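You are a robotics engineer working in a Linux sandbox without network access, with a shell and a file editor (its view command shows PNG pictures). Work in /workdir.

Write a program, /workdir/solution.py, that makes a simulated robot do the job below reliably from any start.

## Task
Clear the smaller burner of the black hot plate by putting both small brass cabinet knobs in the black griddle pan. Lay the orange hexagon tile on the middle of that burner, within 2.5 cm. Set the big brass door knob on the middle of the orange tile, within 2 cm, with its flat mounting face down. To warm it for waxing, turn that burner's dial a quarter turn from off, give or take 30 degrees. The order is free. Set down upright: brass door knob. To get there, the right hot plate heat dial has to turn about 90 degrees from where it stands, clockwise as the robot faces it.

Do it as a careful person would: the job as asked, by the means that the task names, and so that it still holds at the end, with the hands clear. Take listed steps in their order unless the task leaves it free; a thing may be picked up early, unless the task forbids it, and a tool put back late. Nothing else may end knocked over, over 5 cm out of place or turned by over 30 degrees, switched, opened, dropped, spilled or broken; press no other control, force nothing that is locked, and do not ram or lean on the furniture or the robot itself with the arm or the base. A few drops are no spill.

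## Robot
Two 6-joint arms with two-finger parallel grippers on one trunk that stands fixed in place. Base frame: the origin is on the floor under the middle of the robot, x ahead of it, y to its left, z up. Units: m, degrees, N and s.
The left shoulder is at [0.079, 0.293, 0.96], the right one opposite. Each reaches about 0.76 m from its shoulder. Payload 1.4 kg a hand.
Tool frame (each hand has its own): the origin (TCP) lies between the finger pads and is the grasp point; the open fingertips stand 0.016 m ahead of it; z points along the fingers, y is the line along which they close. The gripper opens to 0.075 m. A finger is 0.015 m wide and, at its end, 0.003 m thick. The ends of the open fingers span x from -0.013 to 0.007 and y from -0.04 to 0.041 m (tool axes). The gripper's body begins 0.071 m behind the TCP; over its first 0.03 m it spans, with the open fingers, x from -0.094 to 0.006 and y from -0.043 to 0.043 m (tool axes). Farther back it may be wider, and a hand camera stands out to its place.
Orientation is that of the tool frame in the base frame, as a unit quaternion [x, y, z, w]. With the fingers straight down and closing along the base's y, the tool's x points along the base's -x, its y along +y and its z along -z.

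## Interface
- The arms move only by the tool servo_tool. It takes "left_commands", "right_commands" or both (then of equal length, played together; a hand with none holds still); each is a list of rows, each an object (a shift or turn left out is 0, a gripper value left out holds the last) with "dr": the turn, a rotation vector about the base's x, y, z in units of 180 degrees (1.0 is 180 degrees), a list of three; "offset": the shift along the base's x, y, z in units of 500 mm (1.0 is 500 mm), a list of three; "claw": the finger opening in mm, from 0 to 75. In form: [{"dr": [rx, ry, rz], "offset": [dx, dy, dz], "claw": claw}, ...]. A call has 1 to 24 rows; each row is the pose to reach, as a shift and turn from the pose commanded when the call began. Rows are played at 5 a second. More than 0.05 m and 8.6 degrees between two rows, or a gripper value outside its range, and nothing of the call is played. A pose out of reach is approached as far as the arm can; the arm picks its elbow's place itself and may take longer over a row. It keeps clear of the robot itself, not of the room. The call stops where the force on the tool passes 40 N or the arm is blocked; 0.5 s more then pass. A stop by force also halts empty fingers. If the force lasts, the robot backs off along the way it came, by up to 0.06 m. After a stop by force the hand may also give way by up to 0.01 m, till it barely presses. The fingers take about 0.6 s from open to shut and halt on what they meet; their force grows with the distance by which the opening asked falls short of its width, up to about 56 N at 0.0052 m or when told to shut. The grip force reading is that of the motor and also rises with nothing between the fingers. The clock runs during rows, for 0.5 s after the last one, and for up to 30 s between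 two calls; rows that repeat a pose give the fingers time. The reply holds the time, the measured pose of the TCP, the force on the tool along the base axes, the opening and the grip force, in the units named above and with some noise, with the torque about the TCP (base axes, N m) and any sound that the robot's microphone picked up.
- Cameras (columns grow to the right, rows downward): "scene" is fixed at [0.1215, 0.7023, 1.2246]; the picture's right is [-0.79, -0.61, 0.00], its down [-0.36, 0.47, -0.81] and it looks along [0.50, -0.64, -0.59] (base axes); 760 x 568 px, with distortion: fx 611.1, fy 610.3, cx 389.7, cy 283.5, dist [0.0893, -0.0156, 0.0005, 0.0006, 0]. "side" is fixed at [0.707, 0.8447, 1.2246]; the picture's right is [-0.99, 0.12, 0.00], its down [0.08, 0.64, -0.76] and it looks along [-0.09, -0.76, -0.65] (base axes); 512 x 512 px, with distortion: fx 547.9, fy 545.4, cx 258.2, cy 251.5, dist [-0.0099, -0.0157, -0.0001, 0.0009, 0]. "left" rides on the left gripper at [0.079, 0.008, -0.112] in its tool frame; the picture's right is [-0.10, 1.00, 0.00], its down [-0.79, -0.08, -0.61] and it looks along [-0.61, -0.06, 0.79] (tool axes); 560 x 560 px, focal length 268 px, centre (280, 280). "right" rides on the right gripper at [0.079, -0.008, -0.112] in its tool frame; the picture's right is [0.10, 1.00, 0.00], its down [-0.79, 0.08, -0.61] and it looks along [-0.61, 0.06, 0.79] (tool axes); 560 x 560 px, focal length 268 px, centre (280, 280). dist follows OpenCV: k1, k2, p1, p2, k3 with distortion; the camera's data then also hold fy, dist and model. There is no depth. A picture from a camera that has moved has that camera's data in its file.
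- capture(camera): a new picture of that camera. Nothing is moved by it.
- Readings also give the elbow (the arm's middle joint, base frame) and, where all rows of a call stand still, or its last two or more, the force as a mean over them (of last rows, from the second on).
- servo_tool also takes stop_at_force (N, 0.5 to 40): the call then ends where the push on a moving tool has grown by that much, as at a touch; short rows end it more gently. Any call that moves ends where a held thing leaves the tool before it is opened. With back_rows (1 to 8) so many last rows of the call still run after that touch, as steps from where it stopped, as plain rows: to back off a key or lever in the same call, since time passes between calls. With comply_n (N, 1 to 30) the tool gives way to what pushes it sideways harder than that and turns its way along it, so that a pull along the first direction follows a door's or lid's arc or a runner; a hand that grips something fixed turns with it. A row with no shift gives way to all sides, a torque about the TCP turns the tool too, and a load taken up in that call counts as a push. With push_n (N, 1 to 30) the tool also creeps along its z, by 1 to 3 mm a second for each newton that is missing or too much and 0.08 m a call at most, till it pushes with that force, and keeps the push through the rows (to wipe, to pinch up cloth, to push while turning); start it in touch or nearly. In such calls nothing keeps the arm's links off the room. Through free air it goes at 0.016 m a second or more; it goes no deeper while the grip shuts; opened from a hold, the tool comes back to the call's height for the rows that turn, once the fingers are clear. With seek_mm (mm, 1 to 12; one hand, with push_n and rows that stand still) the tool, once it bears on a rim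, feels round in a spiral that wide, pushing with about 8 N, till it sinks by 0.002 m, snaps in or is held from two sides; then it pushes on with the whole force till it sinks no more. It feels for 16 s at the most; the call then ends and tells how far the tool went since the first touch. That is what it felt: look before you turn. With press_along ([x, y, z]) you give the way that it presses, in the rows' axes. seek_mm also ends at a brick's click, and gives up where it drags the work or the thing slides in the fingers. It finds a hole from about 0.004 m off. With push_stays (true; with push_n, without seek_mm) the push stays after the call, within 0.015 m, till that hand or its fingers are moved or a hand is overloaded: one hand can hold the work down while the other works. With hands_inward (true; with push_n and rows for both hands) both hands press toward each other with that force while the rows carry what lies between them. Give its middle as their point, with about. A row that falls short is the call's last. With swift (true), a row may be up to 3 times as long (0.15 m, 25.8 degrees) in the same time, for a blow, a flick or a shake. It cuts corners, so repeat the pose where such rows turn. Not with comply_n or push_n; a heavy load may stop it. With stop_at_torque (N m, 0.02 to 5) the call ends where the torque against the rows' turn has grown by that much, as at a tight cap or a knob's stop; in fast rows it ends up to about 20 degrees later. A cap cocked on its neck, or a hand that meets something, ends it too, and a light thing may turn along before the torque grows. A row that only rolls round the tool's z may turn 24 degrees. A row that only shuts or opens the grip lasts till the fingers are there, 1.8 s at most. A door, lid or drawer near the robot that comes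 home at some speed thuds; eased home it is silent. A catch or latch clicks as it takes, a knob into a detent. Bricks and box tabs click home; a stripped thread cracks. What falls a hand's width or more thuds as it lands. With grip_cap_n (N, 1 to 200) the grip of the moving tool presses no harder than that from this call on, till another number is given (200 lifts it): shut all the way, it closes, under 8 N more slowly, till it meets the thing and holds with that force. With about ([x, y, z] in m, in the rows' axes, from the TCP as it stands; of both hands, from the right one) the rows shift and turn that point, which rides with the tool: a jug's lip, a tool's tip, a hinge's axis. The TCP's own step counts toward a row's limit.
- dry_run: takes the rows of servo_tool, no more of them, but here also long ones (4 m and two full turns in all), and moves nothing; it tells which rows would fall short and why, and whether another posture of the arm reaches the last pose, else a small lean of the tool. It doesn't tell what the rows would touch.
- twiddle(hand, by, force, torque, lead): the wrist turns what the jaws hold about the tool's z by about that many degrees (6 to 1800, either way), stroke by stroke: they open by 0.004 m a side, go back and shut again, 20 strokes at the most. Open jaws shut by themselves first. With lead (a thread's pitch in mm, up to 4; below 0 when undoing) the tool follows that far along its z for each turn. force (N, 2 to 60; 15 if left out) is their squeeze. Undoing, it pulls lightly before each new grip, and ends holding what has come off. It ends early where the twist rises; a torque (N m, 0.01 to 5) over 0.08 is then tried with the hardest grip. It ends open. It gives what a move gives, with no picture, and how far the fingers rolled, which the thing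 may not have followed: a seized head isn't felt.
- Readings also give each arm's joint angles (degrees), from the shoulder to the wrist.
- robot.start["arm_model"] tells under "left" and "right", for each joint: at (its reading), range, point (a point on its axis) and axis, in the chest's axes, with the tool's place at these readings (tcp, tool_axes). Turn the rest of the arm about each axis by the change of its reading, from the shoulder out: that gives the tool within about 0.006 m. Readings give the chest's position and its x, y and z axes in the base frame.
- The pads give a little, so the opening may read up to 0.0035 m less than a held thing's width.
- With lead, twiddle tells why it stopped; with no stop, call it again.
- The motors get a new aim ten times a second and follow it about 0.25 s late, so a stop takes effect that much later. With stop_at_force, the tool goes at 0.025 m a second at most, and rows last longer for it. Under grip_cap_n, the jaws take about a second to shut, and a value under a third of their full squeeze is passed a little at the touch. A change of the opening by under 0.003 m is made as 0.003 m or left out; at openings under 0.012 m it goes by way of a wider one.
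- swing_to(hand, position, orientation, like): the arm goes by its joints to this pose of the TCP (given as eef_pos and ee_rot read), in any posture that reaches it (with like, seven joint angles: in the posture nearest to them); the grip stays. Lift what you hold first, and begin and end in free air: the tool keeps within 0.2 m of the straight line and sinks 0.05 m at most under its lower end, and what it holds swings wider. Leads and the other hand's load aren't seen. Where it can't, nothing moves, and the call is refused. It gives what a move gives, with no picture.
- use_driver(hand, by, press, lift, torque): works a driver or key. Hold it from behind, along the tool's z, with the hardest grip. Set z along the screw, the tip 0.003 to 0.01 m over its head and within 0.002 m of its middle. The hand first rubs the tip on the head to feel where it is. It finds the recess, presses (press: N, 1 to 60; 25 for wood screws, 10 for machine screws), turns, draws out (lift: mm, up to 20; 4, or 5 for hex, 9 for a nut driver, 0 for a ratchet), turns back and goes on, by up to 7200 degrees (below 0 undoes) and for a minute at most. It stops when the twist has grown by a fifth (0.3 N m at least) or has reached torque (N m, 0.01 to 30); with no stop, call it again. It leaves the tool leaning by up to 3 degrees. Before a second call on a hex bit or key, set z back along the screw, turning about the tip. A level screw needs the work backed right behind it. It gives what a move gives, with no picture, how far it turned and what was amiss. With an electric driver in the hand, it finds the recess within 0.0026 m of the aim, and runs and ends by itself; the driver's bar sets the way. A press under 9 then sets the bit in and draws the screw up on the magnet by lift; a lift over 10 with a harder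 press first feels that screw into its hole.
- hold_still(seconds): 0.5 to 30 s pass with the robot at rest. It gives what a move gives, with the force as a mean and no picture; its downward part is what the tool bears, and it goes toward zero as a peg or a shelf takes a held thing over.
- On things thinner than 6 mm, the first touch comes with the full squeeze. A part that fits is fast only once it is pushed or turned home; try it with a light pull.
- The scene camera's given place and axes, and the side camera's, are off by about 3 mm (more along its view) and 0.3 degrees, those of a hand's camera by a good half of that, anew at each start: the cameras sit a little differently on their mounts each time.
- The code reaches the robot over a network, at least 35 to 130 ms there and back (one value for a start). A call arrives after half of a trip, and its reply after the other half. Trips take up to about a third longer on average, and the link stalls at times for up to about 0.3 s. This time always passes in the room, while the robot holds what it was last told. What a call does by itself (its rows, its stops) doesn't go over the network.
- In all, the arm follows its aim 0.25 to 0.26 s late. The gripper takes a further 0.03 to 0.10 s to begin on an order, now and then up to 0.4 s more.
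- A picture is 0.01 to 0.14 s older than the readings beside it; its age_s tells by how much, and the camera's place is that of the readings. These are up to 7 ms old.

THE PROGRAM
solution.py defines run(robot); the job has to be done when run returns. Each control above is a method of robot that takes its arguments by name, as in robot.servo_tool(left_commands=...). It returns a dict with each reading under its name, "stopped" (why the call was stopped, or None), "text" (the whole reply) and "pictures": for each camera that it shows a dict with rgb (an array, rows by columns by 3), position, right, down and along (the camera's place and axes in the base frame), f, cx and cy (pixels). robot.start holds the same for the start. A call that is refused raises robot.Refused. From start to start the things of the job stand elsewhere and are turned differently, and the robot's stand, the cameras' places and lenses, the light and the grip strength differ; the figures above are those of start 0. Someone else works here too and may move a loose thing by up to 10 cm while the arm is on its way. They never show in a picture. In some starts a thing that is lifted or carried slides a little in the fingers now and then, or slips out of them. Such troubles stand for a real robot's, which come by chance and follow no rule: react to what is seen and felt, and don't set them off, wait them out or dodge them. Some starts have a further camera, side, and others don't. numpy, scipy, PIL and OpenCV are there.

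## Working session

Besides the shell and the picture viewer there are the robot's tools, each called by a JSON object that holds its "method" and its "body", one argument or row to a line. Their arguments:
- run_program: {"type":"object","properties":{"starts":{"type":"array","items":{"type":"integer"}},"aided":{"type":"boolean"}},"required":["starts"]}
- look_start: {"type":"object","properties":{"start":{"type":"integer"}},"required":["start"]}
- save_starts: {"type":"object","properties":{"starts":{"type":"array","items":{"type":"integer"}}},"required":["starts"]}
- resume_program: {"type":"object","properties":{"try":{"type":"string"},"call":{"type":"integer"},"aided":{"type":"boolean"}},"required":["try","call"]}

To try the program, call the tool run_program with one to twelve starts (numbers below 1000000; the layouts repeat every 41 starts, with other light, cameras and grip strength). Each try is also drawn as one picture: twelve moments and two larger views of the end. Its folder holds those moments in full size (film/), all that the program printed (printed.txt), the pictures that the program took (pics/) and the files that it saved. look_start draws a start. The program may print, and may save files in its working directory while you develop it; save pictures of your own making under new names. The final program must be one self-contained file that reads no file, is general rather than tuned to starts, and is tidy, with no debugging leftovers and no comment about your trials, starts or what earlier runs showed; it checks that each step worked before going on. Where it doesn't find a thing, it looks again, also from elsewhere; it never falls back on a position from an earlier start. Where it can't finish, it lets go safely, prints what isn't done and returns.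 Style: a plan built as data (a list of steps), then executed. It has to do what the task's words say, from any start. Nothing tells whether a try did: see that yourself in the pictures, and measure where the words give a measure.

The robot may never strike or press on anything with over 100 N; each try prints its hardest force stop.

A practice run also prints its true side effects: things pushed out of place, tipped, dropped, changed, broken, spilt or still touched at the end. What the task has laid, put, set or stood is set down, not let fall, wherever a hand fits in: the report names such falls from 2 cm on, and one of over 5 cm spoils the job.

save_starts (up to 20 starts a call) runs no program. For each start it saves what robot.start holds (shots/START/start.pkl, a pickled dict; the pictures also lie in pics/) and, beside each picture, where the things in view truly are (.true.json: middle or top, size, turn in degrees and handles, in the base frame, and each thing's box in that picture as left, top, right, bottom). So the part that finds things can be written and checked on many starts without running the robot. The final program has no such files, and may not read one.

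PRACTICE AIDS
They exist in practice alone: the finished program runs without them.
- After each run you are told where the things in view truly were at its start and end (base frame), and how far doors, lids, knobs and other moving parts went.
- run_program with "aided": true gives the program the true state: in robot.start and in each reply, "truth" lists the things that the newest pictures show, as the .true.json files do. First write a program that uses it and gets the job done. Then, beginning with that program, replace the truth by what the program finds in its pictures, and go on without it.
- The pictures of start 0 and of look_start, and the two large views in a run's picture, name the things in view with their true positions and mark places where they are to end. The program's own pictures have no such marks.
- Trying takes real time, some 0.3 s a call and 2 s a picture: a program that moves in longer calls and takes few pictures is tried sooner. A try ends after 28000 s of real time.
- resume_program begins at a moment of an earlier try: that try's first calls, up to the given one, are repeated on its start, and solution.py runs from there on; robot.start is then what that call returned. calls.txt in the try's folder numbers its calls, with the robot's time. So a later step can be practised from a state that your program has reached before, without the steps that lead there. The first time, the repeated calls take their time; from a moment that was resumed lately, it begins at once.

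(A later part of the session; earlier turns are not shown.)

```bash
cd /workdir/dev; cat p7.py
```

```text
# ---------------------------------------------------------------- choosing poses

BLOCKED = 25.0
FINGERTIP = 0.016
PUSH_DEPTH = 0.0055
PARKED = np.array([0.0, -8.0, 108.0, 66.0, 0.0, 0.0])
ROOM = 0.02


@dataclass
class Move:
    """Tool poses that one arm is to pass in their order, and how hard that is for it."""
    arm: Arm
    tcps: np.ndarray
    axes: np.ndarray
    opening: float
    cost: float = 0.0
    index: int = 0
    shift: np.ndarray = 0.0
    slide: np.ndarray = 0.0

    def pose(self, index):
        return self.tcps[index] + self.shift, self.axes[index]


@dataclass
class Grasp:
    """How a thing is taken: the opening, the widths that mean a hold, its weight and the squeezes in turn (N).

    Each hold of a round thing: a point of the tool (x, z), its height over the thing's middle, a cost.
    """
    opening: float
    width: tuple
    weight: float
    squeezes: tuple
    holds: tuple = ()


TILE_GRASP = Grasp(0.06, (0.0035, 0.01), 0.8, (200,))
KNOB_GRASP = Grasp(0.05, (0.018, 0.04), 0.4, (6, 18), (
    (-0.003, 0.006, 0.0045, 0), (-0.005, 0.011, 0.0065, 1.5), (-0.008, 0.014, 0.0085, 5), (-0.009, 0.018, 0.0085, 12),
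    (-0.01, 0.02, 0.009, 18), (-0.011, 0.022, 0.009, 24), (-0.012, 0.024, 0.009, 30)))
DOOR_KNOB_GRASP = Grasp(0.075, (0.052, 0.068), 2.4, (7, 200), (
    (-0.005, 0.003, 0.014, 0), (-0.005, 0.009, 0.018, 1.5), (-0.007, 0.012, 0.023, 5), (-0.008, 0.016, 0.026, 12),
    (-0.01, 0.02, 0.026, 18), (-0.012, 0.024, 0.027, 24)))


def tightness(room):
    """A cost that sets in where the room (1 is ample) gets short, and rises steeply where there is none."""
    return np.maximum(1 - room, 0) ** 2 + 50 * np.maximum(-room, 0)


def strain(arm, tcps, axes, opening, solids):
    """How hard each row of poses is for an arm: little reach to spare, joints near their ends, little clearance."""
    joints, spare = inverse(arm.side, tcps, np.broadcast_to(axes, tcps.shape + (3,)), arm.offset)
    low, high = joints - arm.offset - JOINT_LOW, JOINT_HIGH - joints + arm.offset
    low[..., 2] = high[..., 1] = np.inf
    cost = tightness((spare.min(-1) - 0.001) / 0.008) + tightness(np.minimum(low, high).min((-1, -2)) / 5)
    near = cost < BLOCKED
    cost[near] += tightness(arm.room(joints[near], hand_balls(opening), solids).min(-1) / 0.003)
    return cost


def easiest(arms, tcps, axes, opening, solids, costs, what):
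    """The easiest among rows of poses, for any of the arms."""
    moves = []
    for arm in arms:
        totals = costs + strain(arm, tcps, axes, opening, solids)
        best = totals.argmin()
        moves.append(Move(arm, tcps[best], np.broadcast_to(axes[best], tcps[best].shape + (3,)), opening, totals[best], best))
    return cheapest([move for move in moves if move.cost < BLOCKED], what)


def cheapest(moves, what):
    if not moves:
        raise Trouble(f"no arm can {what}")
    return min(moves, key=lambda move: move.cost)


def possible(plan, cases):
    """The moves for those of the cases that can be planned."""
    moves = []
    for case in cases:
        with suppress(Trouble):
            moves.append(plan(*case))
    return moves


def bearing(arm, points):
    return heading_of(points - arm_base(arm.side))


def grown(solids, wider, higher):
    return [Solid(solid.centre, np.add(solid.half, wider), solid.top + higher, solid.heading) for solid in solids]


def plan_route(arm, goal, balls, solids):
    """Joint angles to pass on the way to a goal: none if the way is clear, else raised, drawn-in or stretched ones."""
    ends = np.array([arm.target + arm.offset, goal])
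    tcps, axes = forward(arm.side, ends)
    room_at_ends = arm.room(ends, balls, solids)
    routes = [ends]
    for back, rise in sorted(grid([-0.1, -0.05, 0, 0.06, 0.12, 0.2], np.arange(0, 0.42, 0.02)), key=lambda way: abs(way) @ [2, 1])[1:]:
        vias = tcps - back * level(bearing(arm, tcps))
        vias[:, 2] = np.maximum(vias[:, 2], vias[:, 2].min() + rise)
        vias = np.clip(arm.solve(vias, axes), JOINT_LOW + arm.offset, JOINT_HIGH + arm.offset)
        routes.append(np.array([ends[0], *(via for via, end in zip(vias, ends) if np.abs(via - end).max() > 0.1), goal]))
    lacks = []
    for route in routes:
        joints = np.concatenate([np.linspace(start, end, 25) for start, end in zip(route, route[1:])])
        gone = np.linalg.norm(forward(arm.side, joints)[0][:, None] - tcps, axis=-1)
        needed = np.minimum((room_at_ends + 0.2 * gone).min(-1), ROOM)
        lacks.append((needed - arm.room(joints, balls, solids)).max())
        if lacks[-1] < 0.003:
            break
    if min(lacks) > ROOM:
        raise Trouble(f"there is no clear way for the {arm.side} arm")
    return routes[np.argmin(lacks)][1:]


def plan_lookout(arm, point, solids, aside=0.0):
    """A pose from which the hand's camera looks down on a point, well clear of the fingers."""
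    turned, pitch, distance = grid(np.arange(-60, 61, 15), np.arange(40, 101, 10), np.arange(0.24, 0.61, 0.04)).T
    axes = attitude(bearing(arm, point) + turned, pitch)
    tcps = point - np.einsum("nij,nj->ni", axes, [0.079, 0, -0.112] + distance[:, None] * [-0.35, 0, 0.94])
    costs = ((turned - aside) / 30) ** 2 + ((pitch - 75) / 25) ** 2 + ((distance - 0.32) / 0.1) ** 2
    return easiest([arm], tcps[:, None], axes[:, None], 0.075, grown(solids, 0.04, 0.06), costs, "look there")


def plan_park(arm, points, eyes, solids):
    """A drawn-in pose that hides these points as little as can be from the eyes of the fixed cameras."""
    outward, raised = grid(np.arange(-30, 41, 10), [0, 10, 20]).T
    joints = PARKED + np.outer(SIDES[arm.side] * outward, np.eye(6)[0]) + np.outer(raised, [0, -1, 0, 1, 0, 0])
    _, elbow, wrist, knuckle, axes = skeleton(arm.side, joints)
    tcps = knuckle + axes @ WRIST_TO_TCP
    parts = np.stack([elbow, (elbow + wrist) / 2, wrist, knuckle, tcps - 0.09 * axes[..., 2], tcps], 1)
    sights = np.concatenate([np.linspace(eye, points, 40) for eye in eyes], axis=1)
    gaps = np.linalg.norm(parts[:, :, None, None] - sights, axis=-1).min((1, 2))
    costs = 10 * np.clip((0.11 - gaps) / 0.05, 0, 1).mean(1) + (np.abs(outward - 15) + raised) / 50
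    return easiest([arm], tcps[:, None], axes[:, None], 0.075, grown(solids, 0.02, 0.02), costs, "get out of the way")


def plan_carry(arms, grasp, start, goals, stops, solids):
    """Moves to take a round thing whose middle is at start and to put it at one of the goals.

    Where no arm reaches both, it goes to one of the stops from which an arm can take it on.
    Each move's poses: where the hand looks, where it lines up, where it holds the thing.
    """
    places = np.r_[[start], goals, stops]
    pitch, hold = grid(np.arange(24, 77, 4), range(len(grasp.holds))).T
    holds = np.array(grasp.holds)[hold.astype(int)]
    turned = np.arange(-60, 61, 15)
    options = []
    for arm in arms:
        axes = attitude(bearing(arm, places)[:, None, None] + turned, pitch[:, None])
        grip = places[:, None, None] + holds[:, None, 2:3] * Z - holds[:, None, :1] * axes[..., 0] - holds[:, None, 1:2] * axes[..., 2]
        lined_up = grip - 0.035 * axes[..., 2] + 0.005 * Z
        tcps = np.stack([lined_up + 0.06 * Z, lined_up, grip], -2)
        costs = strain(arm, tcps, axes[..., None, :, :], grasp.opening, solids) + (turned / 70) ** 2
        costs += (holds[:, 3] + ((pitch - 55) / 22) ** 2)[:, None] / 2
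        options.append((tcps, axes, costs))
    ease = np.array([costs.min(-1) for *_, costs in options])
    ease[ease > BLOCKED] = np.inf
    hops = (ease[:, :, None] + ease[:, None]).min((0, 3))
    onward = hops[1:, 1:1 + len(goals)].min(1) + 6
    onward[:len(goals)] = np.arange(len(goals)) * 0.02
    end = 1 + np.argmin(hops[0, 1:] + onward)
    if np.isinf(hops[0, end] + onward[end - 1]):
        raise Trouble("no arm can carry it there")
    side, style = np.unravel_index((ease[:, 0] + ease[:, end]).argmin(), ease[:, 0].shape)
    tcps, axes, costs = options[side]
    moves = []
    for place in (0, end):
        best = place, style, costs[place, style].argmin()
        moves.append(Move(arms[side], tcps[best], np.array([axes[best]] * 3), grasp.opening, costs[best]))
    return *moves, places[end]


def tile_sides(axes):
    """The outward normals of the tile's sides as fingers meet them: they point where its corners show."""
    return circle(1, count=6) @ axes.T


def tile_corners(axes):
    return circle(TILE_CORNER, count=6) @ (axes @ turn(2, 30)).T


def tile_entry(tile, points, way):
    """How far points have to go along a level way till they meet the tile's outline (infinite if they miss it)."""
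    sides = tile_sides(tile.axes)
    gaps, closing = (points - tile.middle) @ sides.T - TILE_FLAT, -(way @ sides.T)
    closing = np.where(np.abs(closing) < 1e-6, 1e-6, closing)
    entry = np.where(closing > 0, gaps / closing, -np.inf).max(-1)
    return np.where(entry < np.where(closing < 0, gaps / closing, np.inf).min(-1), entry, np.inf)


def plan_push(arms, tile, way, distance, headings, rolls, opening, depths, solids):
    """A move that slides the tile along a way by a distance, with the fingertips at one of the depths under its top.

    The fingers should meet the tile with a steep edge, as they would ride up on a sloping one.
    Its poses: where the hand looks, just above the start, the start, the end, backed off, lifted.
    """
    heading, pitch, roll, depth, gap = grid(headings, np.arange(25, 91, 5), rolls, depths, [0.009, 0.003]).T
    axes = attitude(heading, pitch, roll)
    edge = [(x, FINGERTIP) for x in np.linspace(-0.013, 0.007, 8)] + [(0.007, z) for z in np.linspace(-0.008, 0.014, 12)]
    tips = np.array([(x, side * (opening / 2 + y), z) for x, z in edge for y in (0, 0.003) for side in (1, -1)])
    tips = tips @ np.swapaxes(axes, 1, 2)
    top = tile.middle[2] + TILE_THICKNESS / 2
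    rise = tips[..., 2] - tips[..., 2].min(1, keepdims=True)
    low = rise < depth[:, None]
    tcps = tile.middle - 0.1 * way - (tips * low[..., None]).sum(1) / low.sum(1)[:, None]
    tcps[:, 2] = top - depth - tips[..., 2].min(1)
    entries = np.minimum(tile_entry(tile, tcps[:, None] + tips, way), 0.2)
    travel, lowest_travel = (np.where(band, entries, 0.2).min(1) for band in (low, rise < 0.0015))
    costs = 3 * ((lowest_travel - travel) / depth) ** 2 + (max(depths) - depth + 0.009 - gap) / 0.002 + BLOCKED * (travel == 0.2)
    costs += ((pitch - 70 + 0.4 * np.abs(roll)) / 25) ** 2
    ahead = np.where([1, 1, 1, 0, 0, 0], -gap[:, None], distance + np.array([0, 0, 0, 0.003, -0.016, -0.016]))
    above = np.array([0.075, 0.022, 0, 0, 0, 0.04])
    tcps = (tcps + travel[:, None] * way)[:, None] + ahead[..., None] * way + above[:, None] * Z
    return replace(easiest(arms, tcps, axes[:, None], opening, solids, costs, "push the tile"), slide=distance * way)


def plan_nudge(arms, tile, way, distance, solids):
    """A push with the shut fingers, from any side."""
    return plan_push(arms, tile, way, distance, np.arange(-90, 91, 10), [-90, 0, 90], 0, [PUSH_DEPTH], solids)


def plan_draw(arms, tile, inward, distance, overhang, goal, solids):
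    """A push toward an overhang at which the tile can be taken, best with two fingers astride what it lies on."""
    drawn = replace(tile, middle=tile.middle - distance * inward)
    scoop = cheapest(possible(plan_scoop, [(arm, drawn, inward, overhang, goal, solids) for arm in arms]), "get under the tile")
    stroke = arms, tile, -inward, min(distance, 0.06)
    moves = possible(plan_push, [(*stroke, [heading_of(inward)], [0], opening, depths, solids)
                                 for opening, depths in ((0.07, [0.014, 0.01, 0.007]), (0.045, [PUSH_DEPTH]))])
    moves += possible(plan_nudge, [(*stroke, solids)])
    move = cheapest([replace(move, cost=move.cost + (0.07 - move.opening) / 0.012) for move in moves], "push the tile")
    return replace(move, cost=move.cost + scoop.cost + distance / 0.03)


def upper_side(axes):
    """The way from the lower finger to the upper one, for a hand that is rolled on its side."""
    return axes[..., 1] * np.sign(axes[..., 2:, 1])


def plan_scoop(arm, tile, inward, overhang, goal, solids):
    """A move that slips one finger under the overhanging tile and tilts it up on its far edge, ready to be pinched.

    Its poses: where the hand looks, before the tile, under it, at the pinch. Its cost includes laying it at the goal.
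    """
    turned, pitch, roll = grid(np.arange(-45, 46, 7.5), np.arange(18, 60, 3), [-90, 90]).T
    heading, slope = heading_of(inward) + turned, np.tan(np.radians(pitch))
    axes, way = attitude(heading, pitch, roll), level(heading)
    corners = tile_corners(tile.axes)
    beyond = np.maximum(-corners @ inward - (-corners @ inward).max() + 0.008, 0)
    aim = tile.middle + beyond @ corners / beyond.sum() + 0.012 * inward - TILE_THICKNESS / 2 * Z
    near = aim + tile_entry(tile, aim, way)[:, None] * way
    edge = (tile.middle + corners) @ inward
    room = (edge.min() + overhang - near @ inward - 0.009 * np.abs(np.sin(np.radians(turned)))) / (way @ inward)
    reach = (room - 0.003 - 0.002 * slope) / (1 + 0.7 * slope ** 2)
    length = ((tile.middle + corners - near[:, None]) * way[:, None]).sum(-1).max(1)
    along, up, opening = axes[..., 2], upper_side(axes), TILE_GRASP.opening
    middle_line = 0.003 * axes[..., 0] - FINGERTIP * along
    under = near + reach[:, None] * way - (reach * slope + 0.004)[:, None] * Z + middle_line + opening / 2 * up
    depth = reach * np.hypot(1, slope)
    pinched = near + length[:, None] * way + (depth + 0.003 - length)[:, None] * along + middle_line + TILE_THICKNESS / 2 * up
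    before = under - (reach + 0.012)[:, None] * way
    costs = ((pitch - 18) / 14) ** 2 + (np.maximum(0.022 - depth, 0) / 0.005) ** 2 + (turned / 50) ** 2
    tcps = np.stack([before + 0.06 * Z, before, under, pinched], 1)
    move = easiest([arm], tcps, axes[:, None], opening, solids, costs, "get under the tile")
    return replace(move, cost=move.cost + plan_lay(arm, move.axes[-1], 0.04 * Z, turn(0, 90), goal, solids).cost)


def tilted(tile, tool):
    """The tile's pose once it is tilted up on its far edge to lie between fingers that point that way."""
    way = level(heading_of(tool[:, 2]))
    pivot = tile.base() + (tile_corners(tile.axes) @ way).max() * way
    tilt = spin(np.cross(Z, way) * np.degrees(np.arcsin(-tool[2, 2])))
    return pivot + tilt @ (tile.middle - pivot), tilt @ tile.axes


def plan_lay(arm, tool, middle, axes_in_hand, goal, solids):
    """A move that lays the pinched tile (its pose in tool axes) with its lower face's middle at the goal, or near it.

    Its poses: above the place, with the far edge down, with the lower finger down, drawn out, lifted.
    """
    roll = 90 * np.sign(tool[2, 1])
    short, turned, pitch = grid(np.arange(0, 0.061, 0.005), np.arange(-45, 46, 7.5), np.arange(22, 52, 3)).T
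    heading = bearing(arm, goal) + turned
    axes, way = attitude(heading, pitch, roll), level(heading)
    along, up, opening = axes[..., 2], upper_side(axes), 0.036
    far = tile_corners(axes_in_hand)[:, 2].max()
    pivot = goal - short[:, None] * level(bearing(arm, goal)) + far * way
    touching = pivot - far * along + TILE_THICKNESS / 2 * up - axes @ middle
    lever = far + middle[2] - FINGERTIP
    lowered = touching + lever * (along - way) + (opening - TILE_THICKNESS) / 2 * up
    lowered[:, 2] += 0.002 + 0.003 * up[:, 2]
    out = lowered - (2 * far - lever + 0.01) * way
    costs = ((pitch - 32) / 10) ** 2 + (turned / 60) ** 2 + short / 0.006
    tcps = np.stack([touching + 0.025 * Z, touching, lowered, out, out + 0.06 * Z], 1)
    return easiest([arm], tcps, axes[:, None], opening, solids, costs, "lay the tile on the burner")


def plan_turn(arms, foot, heading, angle, solids):
    """A move that turns the dial clockwise by the angle or a part of it, with the fingers slanted to its axis.

    Its poses: where the hand looks, lined up, twelve along the stroke, drawn back. Also returns the stroke.
    """
    first, slant, part = grid(np.arange(-100, 41, 10), np.arange(0, 43, 7), [1, 0.5]).T
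    axis = turn(2, heading) @ DIAL_AXIS
    rolls = first[:, None] + part[:, None] * angle * np.r_[0, 0, np.linspace(0, 1, 12), 1]
    facing = attitude(heading, -np.degrees(np.arcsin(axis[2])))
    axes = facing @ turn(2, rolls) @ turn(1, slant)[:, None]
    hold = np.array([-0.004, 0, 0.011])
    depth = (FINGERTIP - hold[2]) * np.cos(np.radians(slant)) + (0.013 + hold[0]) * np.sin(np.radians(slant))
    back = depth[:, None] + np.r_[0.045, 0.03, np.full(12, -0.003), 0.035]
    tcps = foot - back[..., None] * axis - axes @ hold + np.r_[0.06, np.zeros(14)][:, None] * Z
    move = easiest(arms, tcps, axes, 0.05, solids, (slant / 25) ** 2 + 8 * (1 - part), "turn the dial")
    return move, angle * part[move.index]
```

```bash
cd /workdir/dev; cat p8.py p9.py
```

```text
# ---------------------------------------------------------------- keeping track and getting about

SURE = 0.5
WATCHED = {"left": [-0.06, 0.08, 0.06], "right": [-0.08, -0.12, 0.04]}


class Worker:
    """The two arms and what they know: they look, keep track of the things and get from place to place."""

    def __init__(self, robot):
        self.robot = robot
        self.arms = [Arm(robot, side) for side in SIDES]
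        self.site = Site(robot, {arm.side: arm for arm in self.arms})
        self.things = make_things()
        self.tile, self.door_knob, *self.knobs = self.things
        self.box = None
        self.working = None
        self.cargo = None

    def burner(self):
        return self.site.point(BURNER_TOP * Z)

    def obstacles(self, *ignored):
        loose = [thing.solid() for thing in self.things if thing.seen() and thing not in ignored]
        return [*self.site.solids().values(), *loose, *filter(None, [self.box])]

    def supports(self, thing):
        """What a thing may rest on."""
        solids = self.site.solids()
        tile = self.tile.solid() if self.tile.seen() and thing is not self.tile else None
        return [solids[name] for name in ("counter", "plate", "ring", "burner", "pan")] + list(filter(None, [self.box, tile]))

    def look(self, arm, afresh=False):
        """A picture from a hand's camera, which also corrects that arm's joint offsets."""
        view = self.site.view(arm.side)
        self.site.update(view, afresh)
        return view

    def fixed_views(self):
        return [self.site.view(camera) for camera in self.site.fixed]

    def survey(self):
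        """Find the work place in the first pictures, then more exactly from a good lookout for each hand."""
        site, start = self.site, self.robot.start
        fixed, hands = [site.view(camera, start) for camera in site.fixed], [site.view(side, start) for side in SIDES]
        if not site.survey(fixed, hands):
            for arm in self.arms:
                arm.swing(PARKED)
            fixed, hands = self.fixed_views(), [site.view(side) for side in SIDES]
            site.survey(fixed, hands)
        self.working = self.arms[0]
        for arm in self.arms[::-1]:
            try:
                self.travel(plan_lookout(arm, site.point(WATCHED[arm.side]), self.obstacles()))
            except Trouble:
                self.park(arm)
            hands.insert(0, site.view(arm.side))
        if not site.survey(fixed, hands):
            raise Trouble("the hot plate was not found")
        self.observe(hands[:2] + fixed)

    def confirm(self, thing, views):
        """Check a thing where it was last seen and follow it if it shows close by. A hidden one is taken to be there."""
        supports, screens = self.supports(thing), self.obstacles(thing)
        middle = np.r_[thing.middle[:2], support(supports, thing.middle) + thing.rise(thing.axes)]
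        views = [view for view in views if in_sight(middle[None], view.eye, screens)[0]
                 and thing.overlap(view, middle, thing.axes)[2] > 0.3 * thing.area(view, middle)]
        if views:
            pose, _ = thing.fit_resting(views, middle, thing.axes)
            if thing.share(views, *pose) < SURE or support(supports, pose[0]) != support(supports, middle):
                return False
            self.note(thing, pose, views)
        return True

    def note(self, thing, pose, views):
        """Take a thing's pose as seen, and with the tile's that of the box, as long as it lies on that."""
        thing.middle, thing.axes = pose
        if thing is self.tile and abs(thing.base()[2] - self.site.pose("plate")[2] - BOX_HEIGHT) < 0.004:
            self.box = find_box(thing, views, self.box)

    def observe(self, views):
        """Confirm each thing where it was, or else search the pictures for it."""
        for thing in self.things:
            if thing.seen() and self.confirm(thing, views):
                thing.erase(views)
            else:
                thing.middle = None
        for thing in self.things:
            if not thing.seen():
                heights = [self.site.pose("plate")[2] + BOX_HEIGHT] if thing is self.tile else []
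                pose, share = find(thing, views, self.supports(thing), heights)
                if share > SURE:
                    self.note(thing, pose, views)
                    thing.erase(views)

    def look_around(self, afresh):
        """Look at all things, after a mishap afresh from a good lookout. While one is missing, look from elsewhere."""
        arm = self.working
        if arm:
            if afresh:
                self.travel(plan_lookout(arm, self.site.point(WATCHED[arm.side]), self.obstacles()))
            self.observe([self.look(arm, afresh)] + self.fixed_views())
        lookouts = [(arm, point, aside) for aside in (0, 45, -45) for arm in self.arms
                    for point in ([-0.05, 0.1, 0.06], [-0.05, -0.2, 0.0])]
        for arm, point, aside in lookouts:
            if all(thing.seen() for thing in self.things):
                return
            try:
                self.travel(plan_lookout(arm, self.site.point(point), self.obstacles(), aside))
            except Trouble:
                continue
            self.observe([self.look(arm)] + self.fixed_views())

    def travel(self, move):
        """Go to the first pose of a move, with the other arm out of the way."""
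        arm = move.arm
        if self.working not in (None, arm):
            self.park(self.working)
        self.working = arm
        balls = np.r_[hand_balls(arm.opening()), hand_balls(move.opening) if self.cargo is None else self.cargo]
        route = plan_route(arm, arm.solve(*move.pose(0)), balls, self.obstacles())
        arm.swing(*route, claw=move.opening if self.cargo is None else None)

    def park(self, arm):
        watched = self.site.point(grid([-0.16, -0.08, 0.0], [-0.28, -0.2, -0.1, 0.0, 0.1, 0.24], [0.06]))
        eyes = [self.robot.start["pictures"][camera]["position"] for camera in self.site.fixed]
        self.travel(plan_park(arm, watched, eyes, self.obstacles()))
        self.working = None

    def aim(self, thing, move):
        """Check with the hand's camera that a thing is still there, and shift the move by what the hand is off."""
        view = self.look(move.arm)
        for other in self.things:
            if other.seen() and other.colour == thing.colour and other.radius > thing.radius:
                other.erase([view])
        across = np.linalg.svd([thing.middle - view.eye])[2][1:]
        (middle, axes), _ = thing.fit([view], lambda values: (thing.middle + values @ across, thing.axes), [0.001, 0.001])
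        resting, _ = thing.fit_resting([view], thing.middle, thing.axes)
        if (thing.share([view], middle, axes) < SURE or np.linalg.norm(middle - thing.middle) > 0.01
                or flat_distance(resting[0], thing.middle) > 0.025):
            raise Trouble(f"the {thing.name} is no longer where it was")
        move.shift = middle - thing.middle

    def take(self, arm, thing, grasp, middle, axes):
        """Shut the fingers on a thing that is in this pose and lift it. Returns its pose in the tool's axes."""
        for squeeze in grasp.squeezes:
            arm.grip(0, squeeze)
        if not grasp.width[0] < arm.opening() < grasp.width[1]:
            raise Trouble(f"the fingers did not get hold of the {thing.name}")
        tcp, tool = arm.pose()
        held = (middle - tcp) @ tool * [1, 0, 1], tool.T @ axes
        corners = held[0] + thing.pieces.reshape(-1, 3) @ held[1].T
        self.cargo, thing.middle = np.c_[corners, np.full(len(corners), 0.003)], None
        arm.glide(arm.goal()[0] + 0.025 * Z, step=0.004, load=grasp.weight)
        return held

    def check_hold(self, arm, thing, held, views):
        """Make sure that a thing is still held, and see how it now sits in the fingers."""
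        if arm.opening() < 0.003:
            raise Trouble(f"the {thing.name} has slipped out of the fingers")
        tcp, tool = arm.pose()

        def pose_of(values):
            swung = tool @ turn(1, values[2])
            return tcp + tool @ [values[0], 0, values[1]] + swung @ held[0], swung @ held[1]

        (middle, axes), _ = thing.fit(views, pose_of, [0.001, 0.001, 2.0])
        if thing.share(views, middle, axes) < SURE:
            return held
        return (middle - tcp) @ tool, tool.T @ axes

    def let_go(self):
        """Set down whatever the working hand holds, open it and draw it back."""
        arm, cargo, self.cargo = self.working, self.cargo, None
        if arm is None:
            return
        tcp, axes = arm.pose()
        if arm.opening() > 0.003:
            if cargo is not None:
                points = tcp + cargo[:, :3] @ axes.T
                gap = (points[:, 2] - support(self.obstacles(), points)).min()
                arm.glide(tcp - np.clip(gap, 0, 0.2) * Z, step=0.004, load=0, learn=False)
            arm.grip(min(arm.opening() + 0.02, 0.075))
        arm.load = 0
        tcp, axes = arm.goal()
        if cargo is not None or clearance(arm.side, arm.joints(), hand_balls(arm.opening()), self.obstacles()) < 0.03:
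            arm.glide(tcp - 0.04 * axes[:, 2] + 0.005 * Z, learn=False)
            arm.glide(arm.goal()[0] + 0.06 * Z)


# ---------------------------------------------------------------- the job

OVERHANG_SHARE = 0.68
PUSH_SINKS = (0.001, 0.004, -0.0015, 0.007)
QUARTER_TURN = 90


class Job(Worker):
    """The steps of the job, and the checks that tell whether they are done."""

    def __init__(self, robot):
        super().__init__(robot)
        self.nudges = 0
        self.vain_pushes = 0
        self.pushed_from = np.zeros(3)
        self.dial = 0.0

    def in_pan(self, knob):
        return knob.seen() and flat_distance(knob.middle, self.site.pose("pan")[:3]) < PAN_FLOOR_RADIUS

    def knobs_in_pan(self):
        return sum(map(self.in_pan, self.knobs))

    def tile_on_burner(self):
        return self.tile.seen() and flat_distance(self.tile.middle, self.burner()) < BURNER_RADIUS

    def tile_overhangs(self):
        return self.tile_on_burner() or self.tile.seen() and bool(self.scoops())

    def tile_centred(self):
        """The leeway grows toward the job's own when nudging does not help, or once the door knob stands on the tile."""
        leeway = np.interp(self.nudges + 5 * self.door_knob_on_tile(), [2, 6], [0.012, 0.025])
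        return self.tile.seen() and flat_distance(self.tile.middle, self.burner()) < leeway

    def door_knob_on_tile(self, leeway=TILE_CORNER):
        knob = self.door_knob
        return knob.seen() and self.tile.seen() and knob.axes[2, 2] > 0.9 and flat_distance(knob.middle, self.tile.middle) < leeway

    def dial_turned(self):
        return abs(self.dial - QUARTER_TURN) < 15

    def ledges(self):
        """For each edge of what the tile lies on: the way inward, how far the tile stands out and how far it may."""
        solids = [solid for solid in self.supports(self.tile) if len(solid.half) == 2]
        solid = min(solids, key=lambda solid: abs(solid.top - self.tile.base()[2]))
        for inward, half in zip(level(solid.heading + 90 * np.arange(4)), 2 * solid.half):
            extent = -(tile_corners(self.tile.axes) @ inward).min()
            yield inward, extent - half - (self.tile.middle - solid.centre) @ inward, OVERHANG_SHARE * extent

    def scoops(self):
        """The moves that could take the tile where it lies."""
        return possible(plan_scoop, [(arm, self.tile, inward, overhang, self.burner(), self.obstacles(self.tile))
                                     for inward, overhang, most in self.ledges() if overhang > most - 0.008 for arm in self.arms])

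    def free_spots(self, thing):
        """Places for a thing's middle where it could stand for a while."""
        solids, obstacles = self.site.solids(), self.obstacles(thing)
        spots = self.site.point(grid(np.arange(-0.225, 0.06, 0.02), np.arange(-0.165, 0.14, 0.02), [0]))
        spots[:, 2] = support(obstacles, spots)
        even = (support(obstacles, spots[:, None] + circle(thing.radius + 0.003)) == spots[:, 2:]).all(1)
        spots = spots[even & np.isin(spots[:, 2], [solids[name].top for name in ("counter", "plate", "burner")])]
        return spots[::len(spots) // 20 + 1] + thing.height / 2 * Z

    def carry(self, thing, grasp, goals):
        """Take a round thing and set it down at one of the goals, or where the other arm can take it on."""
        take, put, place = plan_carry(self.arms, grasp, thing.middle, goals, self.free_spots(thing), self.obstacles(thing))
        arm = take.arm
        self.travel(take)
        self.aim(thing, take)
        arm.glide(*take.pose(1))
        self.aim(thing, take)
        arm.glide(*take.pose(2), step=0.005)
        arm.settle(*take.pose(2))
        held = self.take(arm, thing, grasp, thing.middle + take.shift, thing.axes)
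        tool = put.axes[2]
        self.travel(Move(arm, [place + 0.025 * Z - tool @ held[0]], [tool], grasp.opening))
        held = self.check_hold(arm, thing, held, [self.look(arm)])
        lowest = (thing.pieces @ (tool @ held[1]).T)[..., 2].min()
        down = place - (thing.height / 2 + lowest) * Z - tool @ held[0]
        arm.glide(down + 0.005 * Z, tool, step=0.005)
        arm.settle(down + 0.005 * Z, tool)
        arm.glide(down - 0.002 * Z, step=0.0015, load=0, learn=False)
        arm.grip(grasp.opening)
        self.cargo, thing.middle, thing.axes = None, place, np.eye(3)
        arm.glide(put.tcps[1] + down - put.tcps[2])
        arm.glide(put.tcps[0])

    def move_knob(self):
        waiting = [knob for knob in self.knobs if not self.in_pan(knob)]
        knob = min(needed(*waiting), key=lambda knob: self.site.local(knob.middle)[0])
        pan = self.site.pose("pan")[:3] + (PAN_FLOOR + knob.height / 2) * Z
        goals = [goal for goal in pan + np.r_[circle(0.035, count=8), circle(0.065, count=12)]
                 if all(flat_distance(goal, other.middle) > 0.05 for other in self.knobs if other.seen())]
        goals.sort(key=lambda goal: flat_distance(goal, knob.middle) + 2 * flat_distance(goal, pan))
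        self.carry(knob, KNOB_GRASP, goals)

    def push(self, move):
        """Slide the tile with a planned push; if the last one did not move it, at another height."""
        self.vain_pushes += flat_distance(self.tile.middle, self.pushed_from) < 0.006
        move.tcps[1:4, 2] -= PUSH_SINKS[self.vain_pushes % len(PUSH_SINKS)]
        arm = move.arm
        self.travel(move)
        self.aim(self.tile, move)
        arm.glide(*move.pose(1))
        arm.settle(*move.pose(1))
        arm.glide(*move.pose(2), step=0.004, learn=False)
        self.pushed_from = self.tile.middle
        arm.glide(*move.pose(3), step=0.003, learn=False)
        self.tile.middle = self.tile.middle + move.slide
        arm.glide(*move.pose(4), step=0.005, learn=False)
        arm.glide(*move.pose(5))

    def draw_tile(self):
        """The tile is too wide for the fingers, so slide it out over the handiest edge of what it lies on."""
        tile, = needed(self.tile)
        ledges = [(self.arms, tile, inward, most - overhang, most, self.burner(), self.obstacles(tile))
                  for inward, overhang, most in self.ledges() if 0.004 < most - overhang < 0.5]
        self.push(cheapest(possible(plan_draw, ledges), "slide the tile over an edge"))

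    def lay_tile(self):
        """Pinch the tile by its faces where it overhangs, and lay it on the burner."""
        tile, = needed(self.tile)
        scoop = cheapest(self.scoops(), "get under the tile")
        arm = scoop.arm
        self.travel(scoop)
        self.aim(tile, scoop)
        arm.glide(*scoop.pose(1))
        arm.settle(*scoop.pose(1))
        arm.glide(*scoop.pose(2), step=0.004)
        arm.settle(*scoop.pose(2), limit=0.01, tries=2)
        arm.glide(*scoop.pose(3), step=0.002, learn=False)
        middle, axes = tilted(tile, scoop.axes[3])
        held = self.take(arm, tile, TILE_GRASP, middle + scoop.shift, axes)
        self.travel(plan_lay(arm, scoop.axes[3], *held, self.burner(), self.obstacles()))
        held = self.check_hold(arm, tile, held, [self.look(arm)] + self.fixed_views())
        lay = plan_lay(arm, scoop.axes[3], *held, self.burner(), self.obstacles())
        self.travel(lay)
        arm.settle(*lay.pose(0))
        arm.glide(*lay.pose(1), step=0.004, learn=False)
        arm.glide(*lay.pose(2), step=0.004, claw=lay.opening, load=0, learn=False)
        self.cargo = None
        arm.glide(*lay.pose(3), step=0.004, learn=False)
        arm.glide(*lay.pose(4))

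    def centre_tile(self):
        """Nudge the tile toward the burner's middle with the shut fingers."""
        tile, = needed(self.tile)
        if self.door_knob_on_tile():
            return self.carry(self.door_knob, DOOR_KNOB_GRASP, self.free_spots(self.door_knob))
        self.nudges += 1
        miss = flat_distance(self.burner(), tile.middle)
        way, distance = level(heading_of(self.burner() - tile.middle)), min(miss - 0.003, 0.035)
        self.push(plan_nudge(self.arms, tile, way, distance, self.obstacles(tile)))

    def stand_door_knob(self):
        knob, tile = needed(self.door_knob, self.tile)
        self.carry(knob, DOOR_KNOB_GRASP, [tile.middle + (tile.height + knob.height) / 2 * Z])

    def dial_pose(self):
        return self.site.point(DIAL_FOOT), self.site.pose("plate")[3]

    def look_at_dial(self, arm):
        """Read the dial's angle with a hand's camera; an unclear picture leaves the reckoned angle."""
        view = self.look(arm)
        angle, clearness = read_dial(view, *self.dial_pose())
        if clearness > 0.45:
            self.dial += (angle - self.dial + 110) % 180 - 110

    def turn_dial(self):
        """Turn the dial by what it lacks, or by half of that where the wrist can't do more."""
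        (foot, heading), reckoned = self.dial_pose(), self.dial
        move, stroke = plan_turn(self.arms, foot, heading, QUARTER_TURN - self.dial, self.obstacles())
        arm = move.arm
        self.travel(move)
        self.look(arm)
        arm.glide(*move.pose(1))
        self.look_at_dial(arm)
        if abs(self.dial - reckoned) > 12:
            raise Trouble("the dial does not stand as reckoned")
        move.shift = self.dial_pose()[0] - foot
        arm.settle(*move.pose(1))
        arm.glide(*move.pose(2), step=0.004, learn=False)
        arm.grip(0, force=30)
        if not 0.004 < arm.opening() < DIAL_WIDTH + 0.006:
            raise Trouble("the fingers did not get hold of the dial")
        arm.follow(arm.solve(*move.pose(np.s_[3:-1])), learn=False)
        self.dial += stroke
        arm.grip(move.opening)
        arm.glide(*move.pose(-1), step=0.005, learn=False)
        self.look_at_dial(arm)
        arm.glide(arm.goal()[0] + 0.04 * Z)


def needed(*things):
    """Those of the things whose place is known; a step can't go on without them."""
    for thing in things:
        if not thing.seen():
            raise Trouble(f"the {thing.name} is nowhere to be seen")
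    return things


@dataclass(frozen=True)
class Step:
    aim: str
    done: callable
    action: callable
    tries: int


PLAN = [
    Step("one cabinet knob in the pan", lambda job: job.knobs_in_pan() > 0, Job.move_knob, 6),
    Step("both cabinet knobs in the pan", lambda job: job.knobs_in_pan() > 1, Job.move_knob, 6),
    Step("the tile drawn over an edge", Job.tile_overhangs, Job.draw_tile, 8),
    Step("the tile on the burner", Job.tile_on_burner, Job.lay_tile, 5),
    Step("the tile on the burner's middle", Job.tile_centred, Job.centre_tile, 7),
    Step("the door knob upright on the tile's middle", lambda job: job.door_knob_on_tile(0.013), Job.stand_door_knob, 7),
    Step("the dial a quarter turn from off", Job.dial_turned, Job.turn_dial, 6),
]


def attempt(action, job, *details):
    """Run an action; if it goes wrong, say so and leave the hand empty and clear."""
    try:
        action(job, *details)
        return True
    except Trouble as trouble:
        print(f"Trouble: {trouble}")
    try:
        job.let_go()
    except Trouble as trouble:
        print(f"Trouble while letting go: {trouble}")
    return False


def finish(job):
    if job.working:
        job.park(job.working)
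    job.observe(job.fixed_views())


def run(robot):
    """Work on the first step of the plan that is not done, look at the result, and so on till all are done."""
    job = Job(robot)
    tries_left = {step: step.tries for step in PLAN}
    if any(attempt(Job.survey, job) for _ in range(2)):
        went_well = True
        while True:
            attempt(Job.look_around, job, not went_well)
            if all(step.done(job) for step in PLAN):
                attempt(finish, job)
            step = next((step for step in PLAN if not step.done(job)), None)
            if step is None or not tries_left[step]:
                break
            tries_left[step] -= 1
            print(f"Next: {step.aim}")
            went_well = attempt(step.action, job)
    if job.working:
        attempt(finish, job)
    undone = [step.aim for step in PLAN if not step.done(job)]
    print("Not done: " + "; ".join(undone) if undone else "The job is done.")
```

```bash
cd /workdir/dev; cat wrap.py; cat lg.sh; cat ed.py; cat t11.py; ls /workdir /workdir/dev; ls /workdir/runs 2>/dev/null | tail -20
```

```text
# ---- dev logging
import time as _time
np.set_printoptions(precision=1, suppress=True, linewidth=220)
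_T = {}
_NAMES = {"tile": "hexagon floor tile", "door knob": "brass door knob", "first cabinet knob": "cabinet knob", "second cabinet knob": "cabinet knob"}
class _Proxy:
    def __init__(s, r): s._r = r; s.start = r.start; s.Refused = r.Refused; s.n = 0; s.eat(r.start)
    def eat(s, reply):
        seen = {}
        for t in reply.get('truth') or []: seen.setdefault(t['name'], []).append(t)
        for k, v in seen.items():
            if k in ('hexagon floor tile', 'brass door knob', 'cabinet knob', 'finish nail box', 'griddle pan', 'hot plate'):
                for t in v:
                    if not any(np.linalg.norm(np.subtract(t['centre'], o['centre'])) < .0025 for o in _T.get(k, [])):
                        print('      [%d] TRUE' % s.n, k, t['centre'], t.get('yaw'), t.get('tilt'))
            _T[k] = v if len(v) >= len(_T.get(k, [])) else v + [max(_T[k], key=lambda o: np.linalg.norm(np.subtract(o['centre'], v[0]['centre'])))]
    def capture(s, **k): r = s._r.capture(**k); s.n += 1; s.eat(r); return r
    def servo_tool(s, **k):
        r = s._r.servo_tool(**k); s.n += 1
        odd = [l for l in r['text'].splitlines() if not l.startswith(('clock', 'left_', 'right_', 'chest', 'left joints allow', 'right joints allow'))]
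        if odd:
            side = 'left' if 'left_commands' in k else 'right'
            print('      [%d] TEXT' % s.n, ' | '.join(odd)[:400], r[side + '_joint angles'], r[side + '_eef_pos'])
        return r
    def __getattr__(s, name):
        f = getattr(s._r, name)
        def g(**k):
            r = f(**k); s.n += 1; print('      [%d] %s' % (s.n, name), ' | '.join(l for l in r['text'].splitlines() if not l.startswith(('clock', 'left_', 'right_', 'chest')))[:400]); return r
        return g
def _err(job, thing, middle=None):
    middle = thing.middle if middle is None else middle
    if middle is None: return 'LOST'
    if _NAMES[thing.name] not in _T: return str(job.site.local(middle) * 1e3)
    c = _T['right plate'][0]; R = turn(2, c['yaw'] + 90); loc = [(np.array(t['centre']) - [*c['top'][:2], .44]) @ R for t in _T[_NAMES[thing.name]]]
    e = job.site.local(middle) - loc
    return 'e' + str(e[np.linalg.norm(e, axis=1).argmin()] * 1e3)
def _hook(cls, name, after):
    f = getattr(cls, name)
    def g(*a, **k):
        r = f(*a, **k); after(r, *a, **k); return r
    setattr(cls, name, g)
def _p(*a): print('   [%d]' % _P.n, *a)
def _desc(m):
    R = m.axes[-1]; return '%s c%.1f h%d p%d i%d' % (m.arm.side, m.cost, round(heading_of(R[:, 2])), round(-np.degrees(np.arcsin(R[2, 2]))), m.index)
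_hook(Worker, 'observe', lambda r, j, v: _p('observe', [x.camera for x in v], ' '.join(t.name[:4] + ' ' + _err(j, t) for t in j.things)))
_hook(Worker, 'aim', lambda r, j, t, m: _p('aim', t.name, _err(j, t), 'shift', m.shift * 1e3, 'off', m.arm.offset))
_hook(Worker, 'travel', lambda r, j, m: _p('travel', _desc(m), 'err', (m.arm.pose()[0] - m.tcps[0]) * 1e3))
_hook(Worker, 'take', lambda r, j, a, t, *x: _p('took', t.name, r[0] * 1e3, 'w', a.opening(), 'err', (a.pose()[0] - a.goal()[0]) * 1e3))
def _held(r, j, a, t, h, v):
    tcp, tool = a.pose(); _p('held', h[0] * 1e3, '->', r[0] * 1e3, 'turn', spin_between(h[1], r[1]), 'before', _err(j, t, tcp + tool @ h[0]), 'after', _err(j, t, tcp + tool @ r[0]), 'w', a.opening())
_hook(Worker, 'check_hold', _held)
_hook(Arm, 'settle', lambda r, a, *x, **k: _p('settle', r * 1e3, 'sag', a.sag))
_hook(Arm, 'grip', lambda r, a, *x, **k: _p('grip', x, a.opening(), 'err', (a.pose()[0] - a.goal()[0]) * 1e3, 'F', a.reading('contact_force')))
_hook(Site, 'survey', lambda r, s, *x: _p('survey', r, s.values[[0, 1, 2]] * 1e3, s.values[3].round(1), 'pan', s.local(s.pose('pan')[:3])[:2] * 1e3, 'corner', s.local(s.pose('counter')[:3])[:2] * 1e3, s.values[21:27], s.values[27:33]))
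import pickle as _pk
_U = []
def _upd(r, s, v, afresh=False):
    if r < .3 or afresh: _p('update %.2f' % r, afresh, s.arms[v.camera].offset)
    a = s.arms[v.camera]; k = SLOTS[v.camera]
    _U.append(dict(n=_P.n, side=v.camera, r=r, q=v.joints, off=a.offset.copy(), cov=s.spread[np.ix_(k, k)], sense=a.sense.copy(), load=a.load, values=s.values.copy(), replies={x: {k: w for k, w in b.reply.items() if k not in ('pictures', 'truth', 'arm_model')} for x, b in s.arms.items()})); _pk.dump(_U, open('upd.pkl', 'wb'))
    im = cv2.resize((255 * (v.rgb / 255.) ** .6 * (.6 + .4 * v.free[..., None])).astype(np.uint8), None, fx=1.5, fy=1.5, interpolation=cv2.INTER_CUBIC)
    P = s.tracer([v])(v, s.values[None])[0, :, :2]
    for u in P[v.sample(v.free, P) > 0]: cv2.circle(im, tuple(((u + .5) * 1.5).astype(int)), 1, (0, 255, 0), -1)
    cv2.imwrite('v%03d.jpg' % _P.n, im[::-1, ::-1, ::-1])
_hook(Site, 'update', _upd)
_rd = read_dial
def read_dial(*a):
    r = _rd(*a); t = _T.get('right hot plate heat dial'); _p('dial', np.array(r) * [1, 100], t and round(210 - t[0]['now'], 1)); return r
_run = run
def run(robot):
    global _P
    _P = _Proxy(robot); t0 = _time.process_time(); _run(_P); print('cpu', round(_time.process_time() - t0))
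_run1 = run
def run(robot):
    _run1(robot); print(' ' * 2500)
#!/bin/bash
# lg.sh run [from-regex] [to-regex]
grep -v '^\s*$' /workdir/runs/$1/printed.txt | cut -c1-190 | sed -n "/${2:-.}/,/${3:-^cpu}/p"
def ed(f, *pairs):
    s = open('/workdir/dev/' + f).read()
    for a, b in zip(pairs[::2], pairs[1::2]):
        assert s.count(a) == 1, (f, s.count(a), a)
        s = s.replace(a, b)
    open('/workdir/dev/' + f, 'w').write(s)
from ld import *
np.set_printoptions(precision=3,suppress=True,linewidth=220)
def desc(m,k=-1):
    R=m.axes[k]; return '%s c%.1f h%d p%d'%(m.arm.side[0].upper(),m.cost,round(heading_of(R[:,2])),round(-np.degrees(np.arcsin(R[2,2]))))
def tr(f):
    try: return f()
    except Trouble as e: return 'XXXX'
rng=np.random.default_rng(int(sys.argv[2]) if len(sys.argv)>2 else 0)
for n in eval(sys.argv[1]):
    r=Fake(n); j=Job(r); A=j.arms; S=j.site; c,R=frame(n); h=heading_of(R[:,0]); t0=time.time()
    if len(sys.argv)>2:
        c=c+rng.normal(size=3)*.002
        for a in A: a.offset=rng.normal(size=6)*[1,.9,.9,1.8,1.8,2.5]
    S.values[:9]=[*c[:2],.44+c[2],h,*(c+R@[-.02,.24,0])[:2],*(c+R@[-.2396,-.415,0])[:2],h]
    j.box=Solid(S.point([-.14,-.235,0]),BOX_HALF,.49+c[2],h); tile,door,k1,k2=j.things; T=truth(n)
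    for t in (tile,door,k1,k2): t.axes=np.eye(3)
    tile.middle=S.point([-.14,-.235,.0535]); tile.axes=turn(2,h+30); door.middle=np.array([t['centre'] for t in T if 'door' in t['name']][0])
    k1.middle=S.point([-.05,.015,.0875]); k2.middle=S.point([.01,.035,.0875]); out=[]
    def carry(th,g,goals):
        a,b,p=plan_carry(A,g,th.middle,goals,j.free_spots(th),j.obstacles(th)); th.middle=p; out.append(desc(a)+'>c%.1f'%b.cost)
    def push(m): tile.middle=tile.middle+m.slide; out.append('push %d w%d '%(m.opening*1e3,heading_of(m.slide)-h)+desc(m))
    def lay():
        m=cheapest(j.scoops(),''); a=m.arm; a.pose=lambda:m.pose(-1)
        l=plan_lay(a,m.axes[-1],np.array([0,0,.04]),turn(0,90),j.burner(),j.obstacles(tile)); s=l.index//130*5; out.append('scoop '+desc(m)+' lay '+desc(l)+' s%d'%s)
        tile.middle=j.burner()+.0035*Z-s/1e3*level(bearing(a,j.burner()))
    def dl(_):
        m,s=plan_turn(A,S.point(DIAL_FOOT),h,90-j.dial,j.obstacles()); j.dial+=s; out.append('dial '+desc(m,2)+' %d'%s)
    j.carry,j.push=carry,push
    for _ in range(14):
        st=next((s for s in PLAN if not s.done(j)),None)
        if st is None: break
        try: {Job.lay_tile:lambda _:lay(),Job.turn_dial:dl}.get(st.action,st.action)(j)
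        except Trouble as e: out.append('XXXX '+str(e)); break
    print(n,c[:2],'|'.join(out),'%.0fs'%(time.time()-t0),flush=True)
/workdir:
dev
pics
runs
shots
solution.py
start0

/workdir/dev:
an2.py
an3.py
an4.py
b1.py
b2.py
b3.py
b4.py
b5.py
b6.py
b7.py
ba.py
c1.png
c1.py
c2.png
c2.py
c3.png
c4.png
cal10.pkl
cal2.pkl
crops.py
d1.py
dim.pkl
e1.py
e2.py
e3.py
e4.py
e5.py
e6.py
e7.py
ed.py
ef.py
eh.py
kin0.py
ld.py
lg.sh
lib0.py
m0.png
m1.png
m10.pkl
m13.pkl
m2.png
mk.sh
mont.py
o1.txt
o2.txt
ov.py
p1.py
p2.py
p3.py
p4.py
p5.py
p6.py
p7.py
p8.py
p9.py
probe.pkl
probe2.pkl
reach.py
rp.py
sweep.py
t1.py
t10.py
t11.py
t12.py
t13.py
t14.py
t15.py
t2.py
t20.py
t21.py
t22.py
t23.py
t24.py
t25.py
t3.py
t4.py
t5.py
t6.py
t7.py
t8.py
t9.py
top.py
tw.py
util.py
vv.py
wrap.py
zoom.py
zz.py
019_start12
020_start12
020_start28
020_start3
021_start10
021_start13
022_start12
022_start3
022_start6
023_start3
024_start3
025_start1
025_start20
025_start3
025_start36
026_start1
026_start18
026_start20
026_start9
027_start1
```

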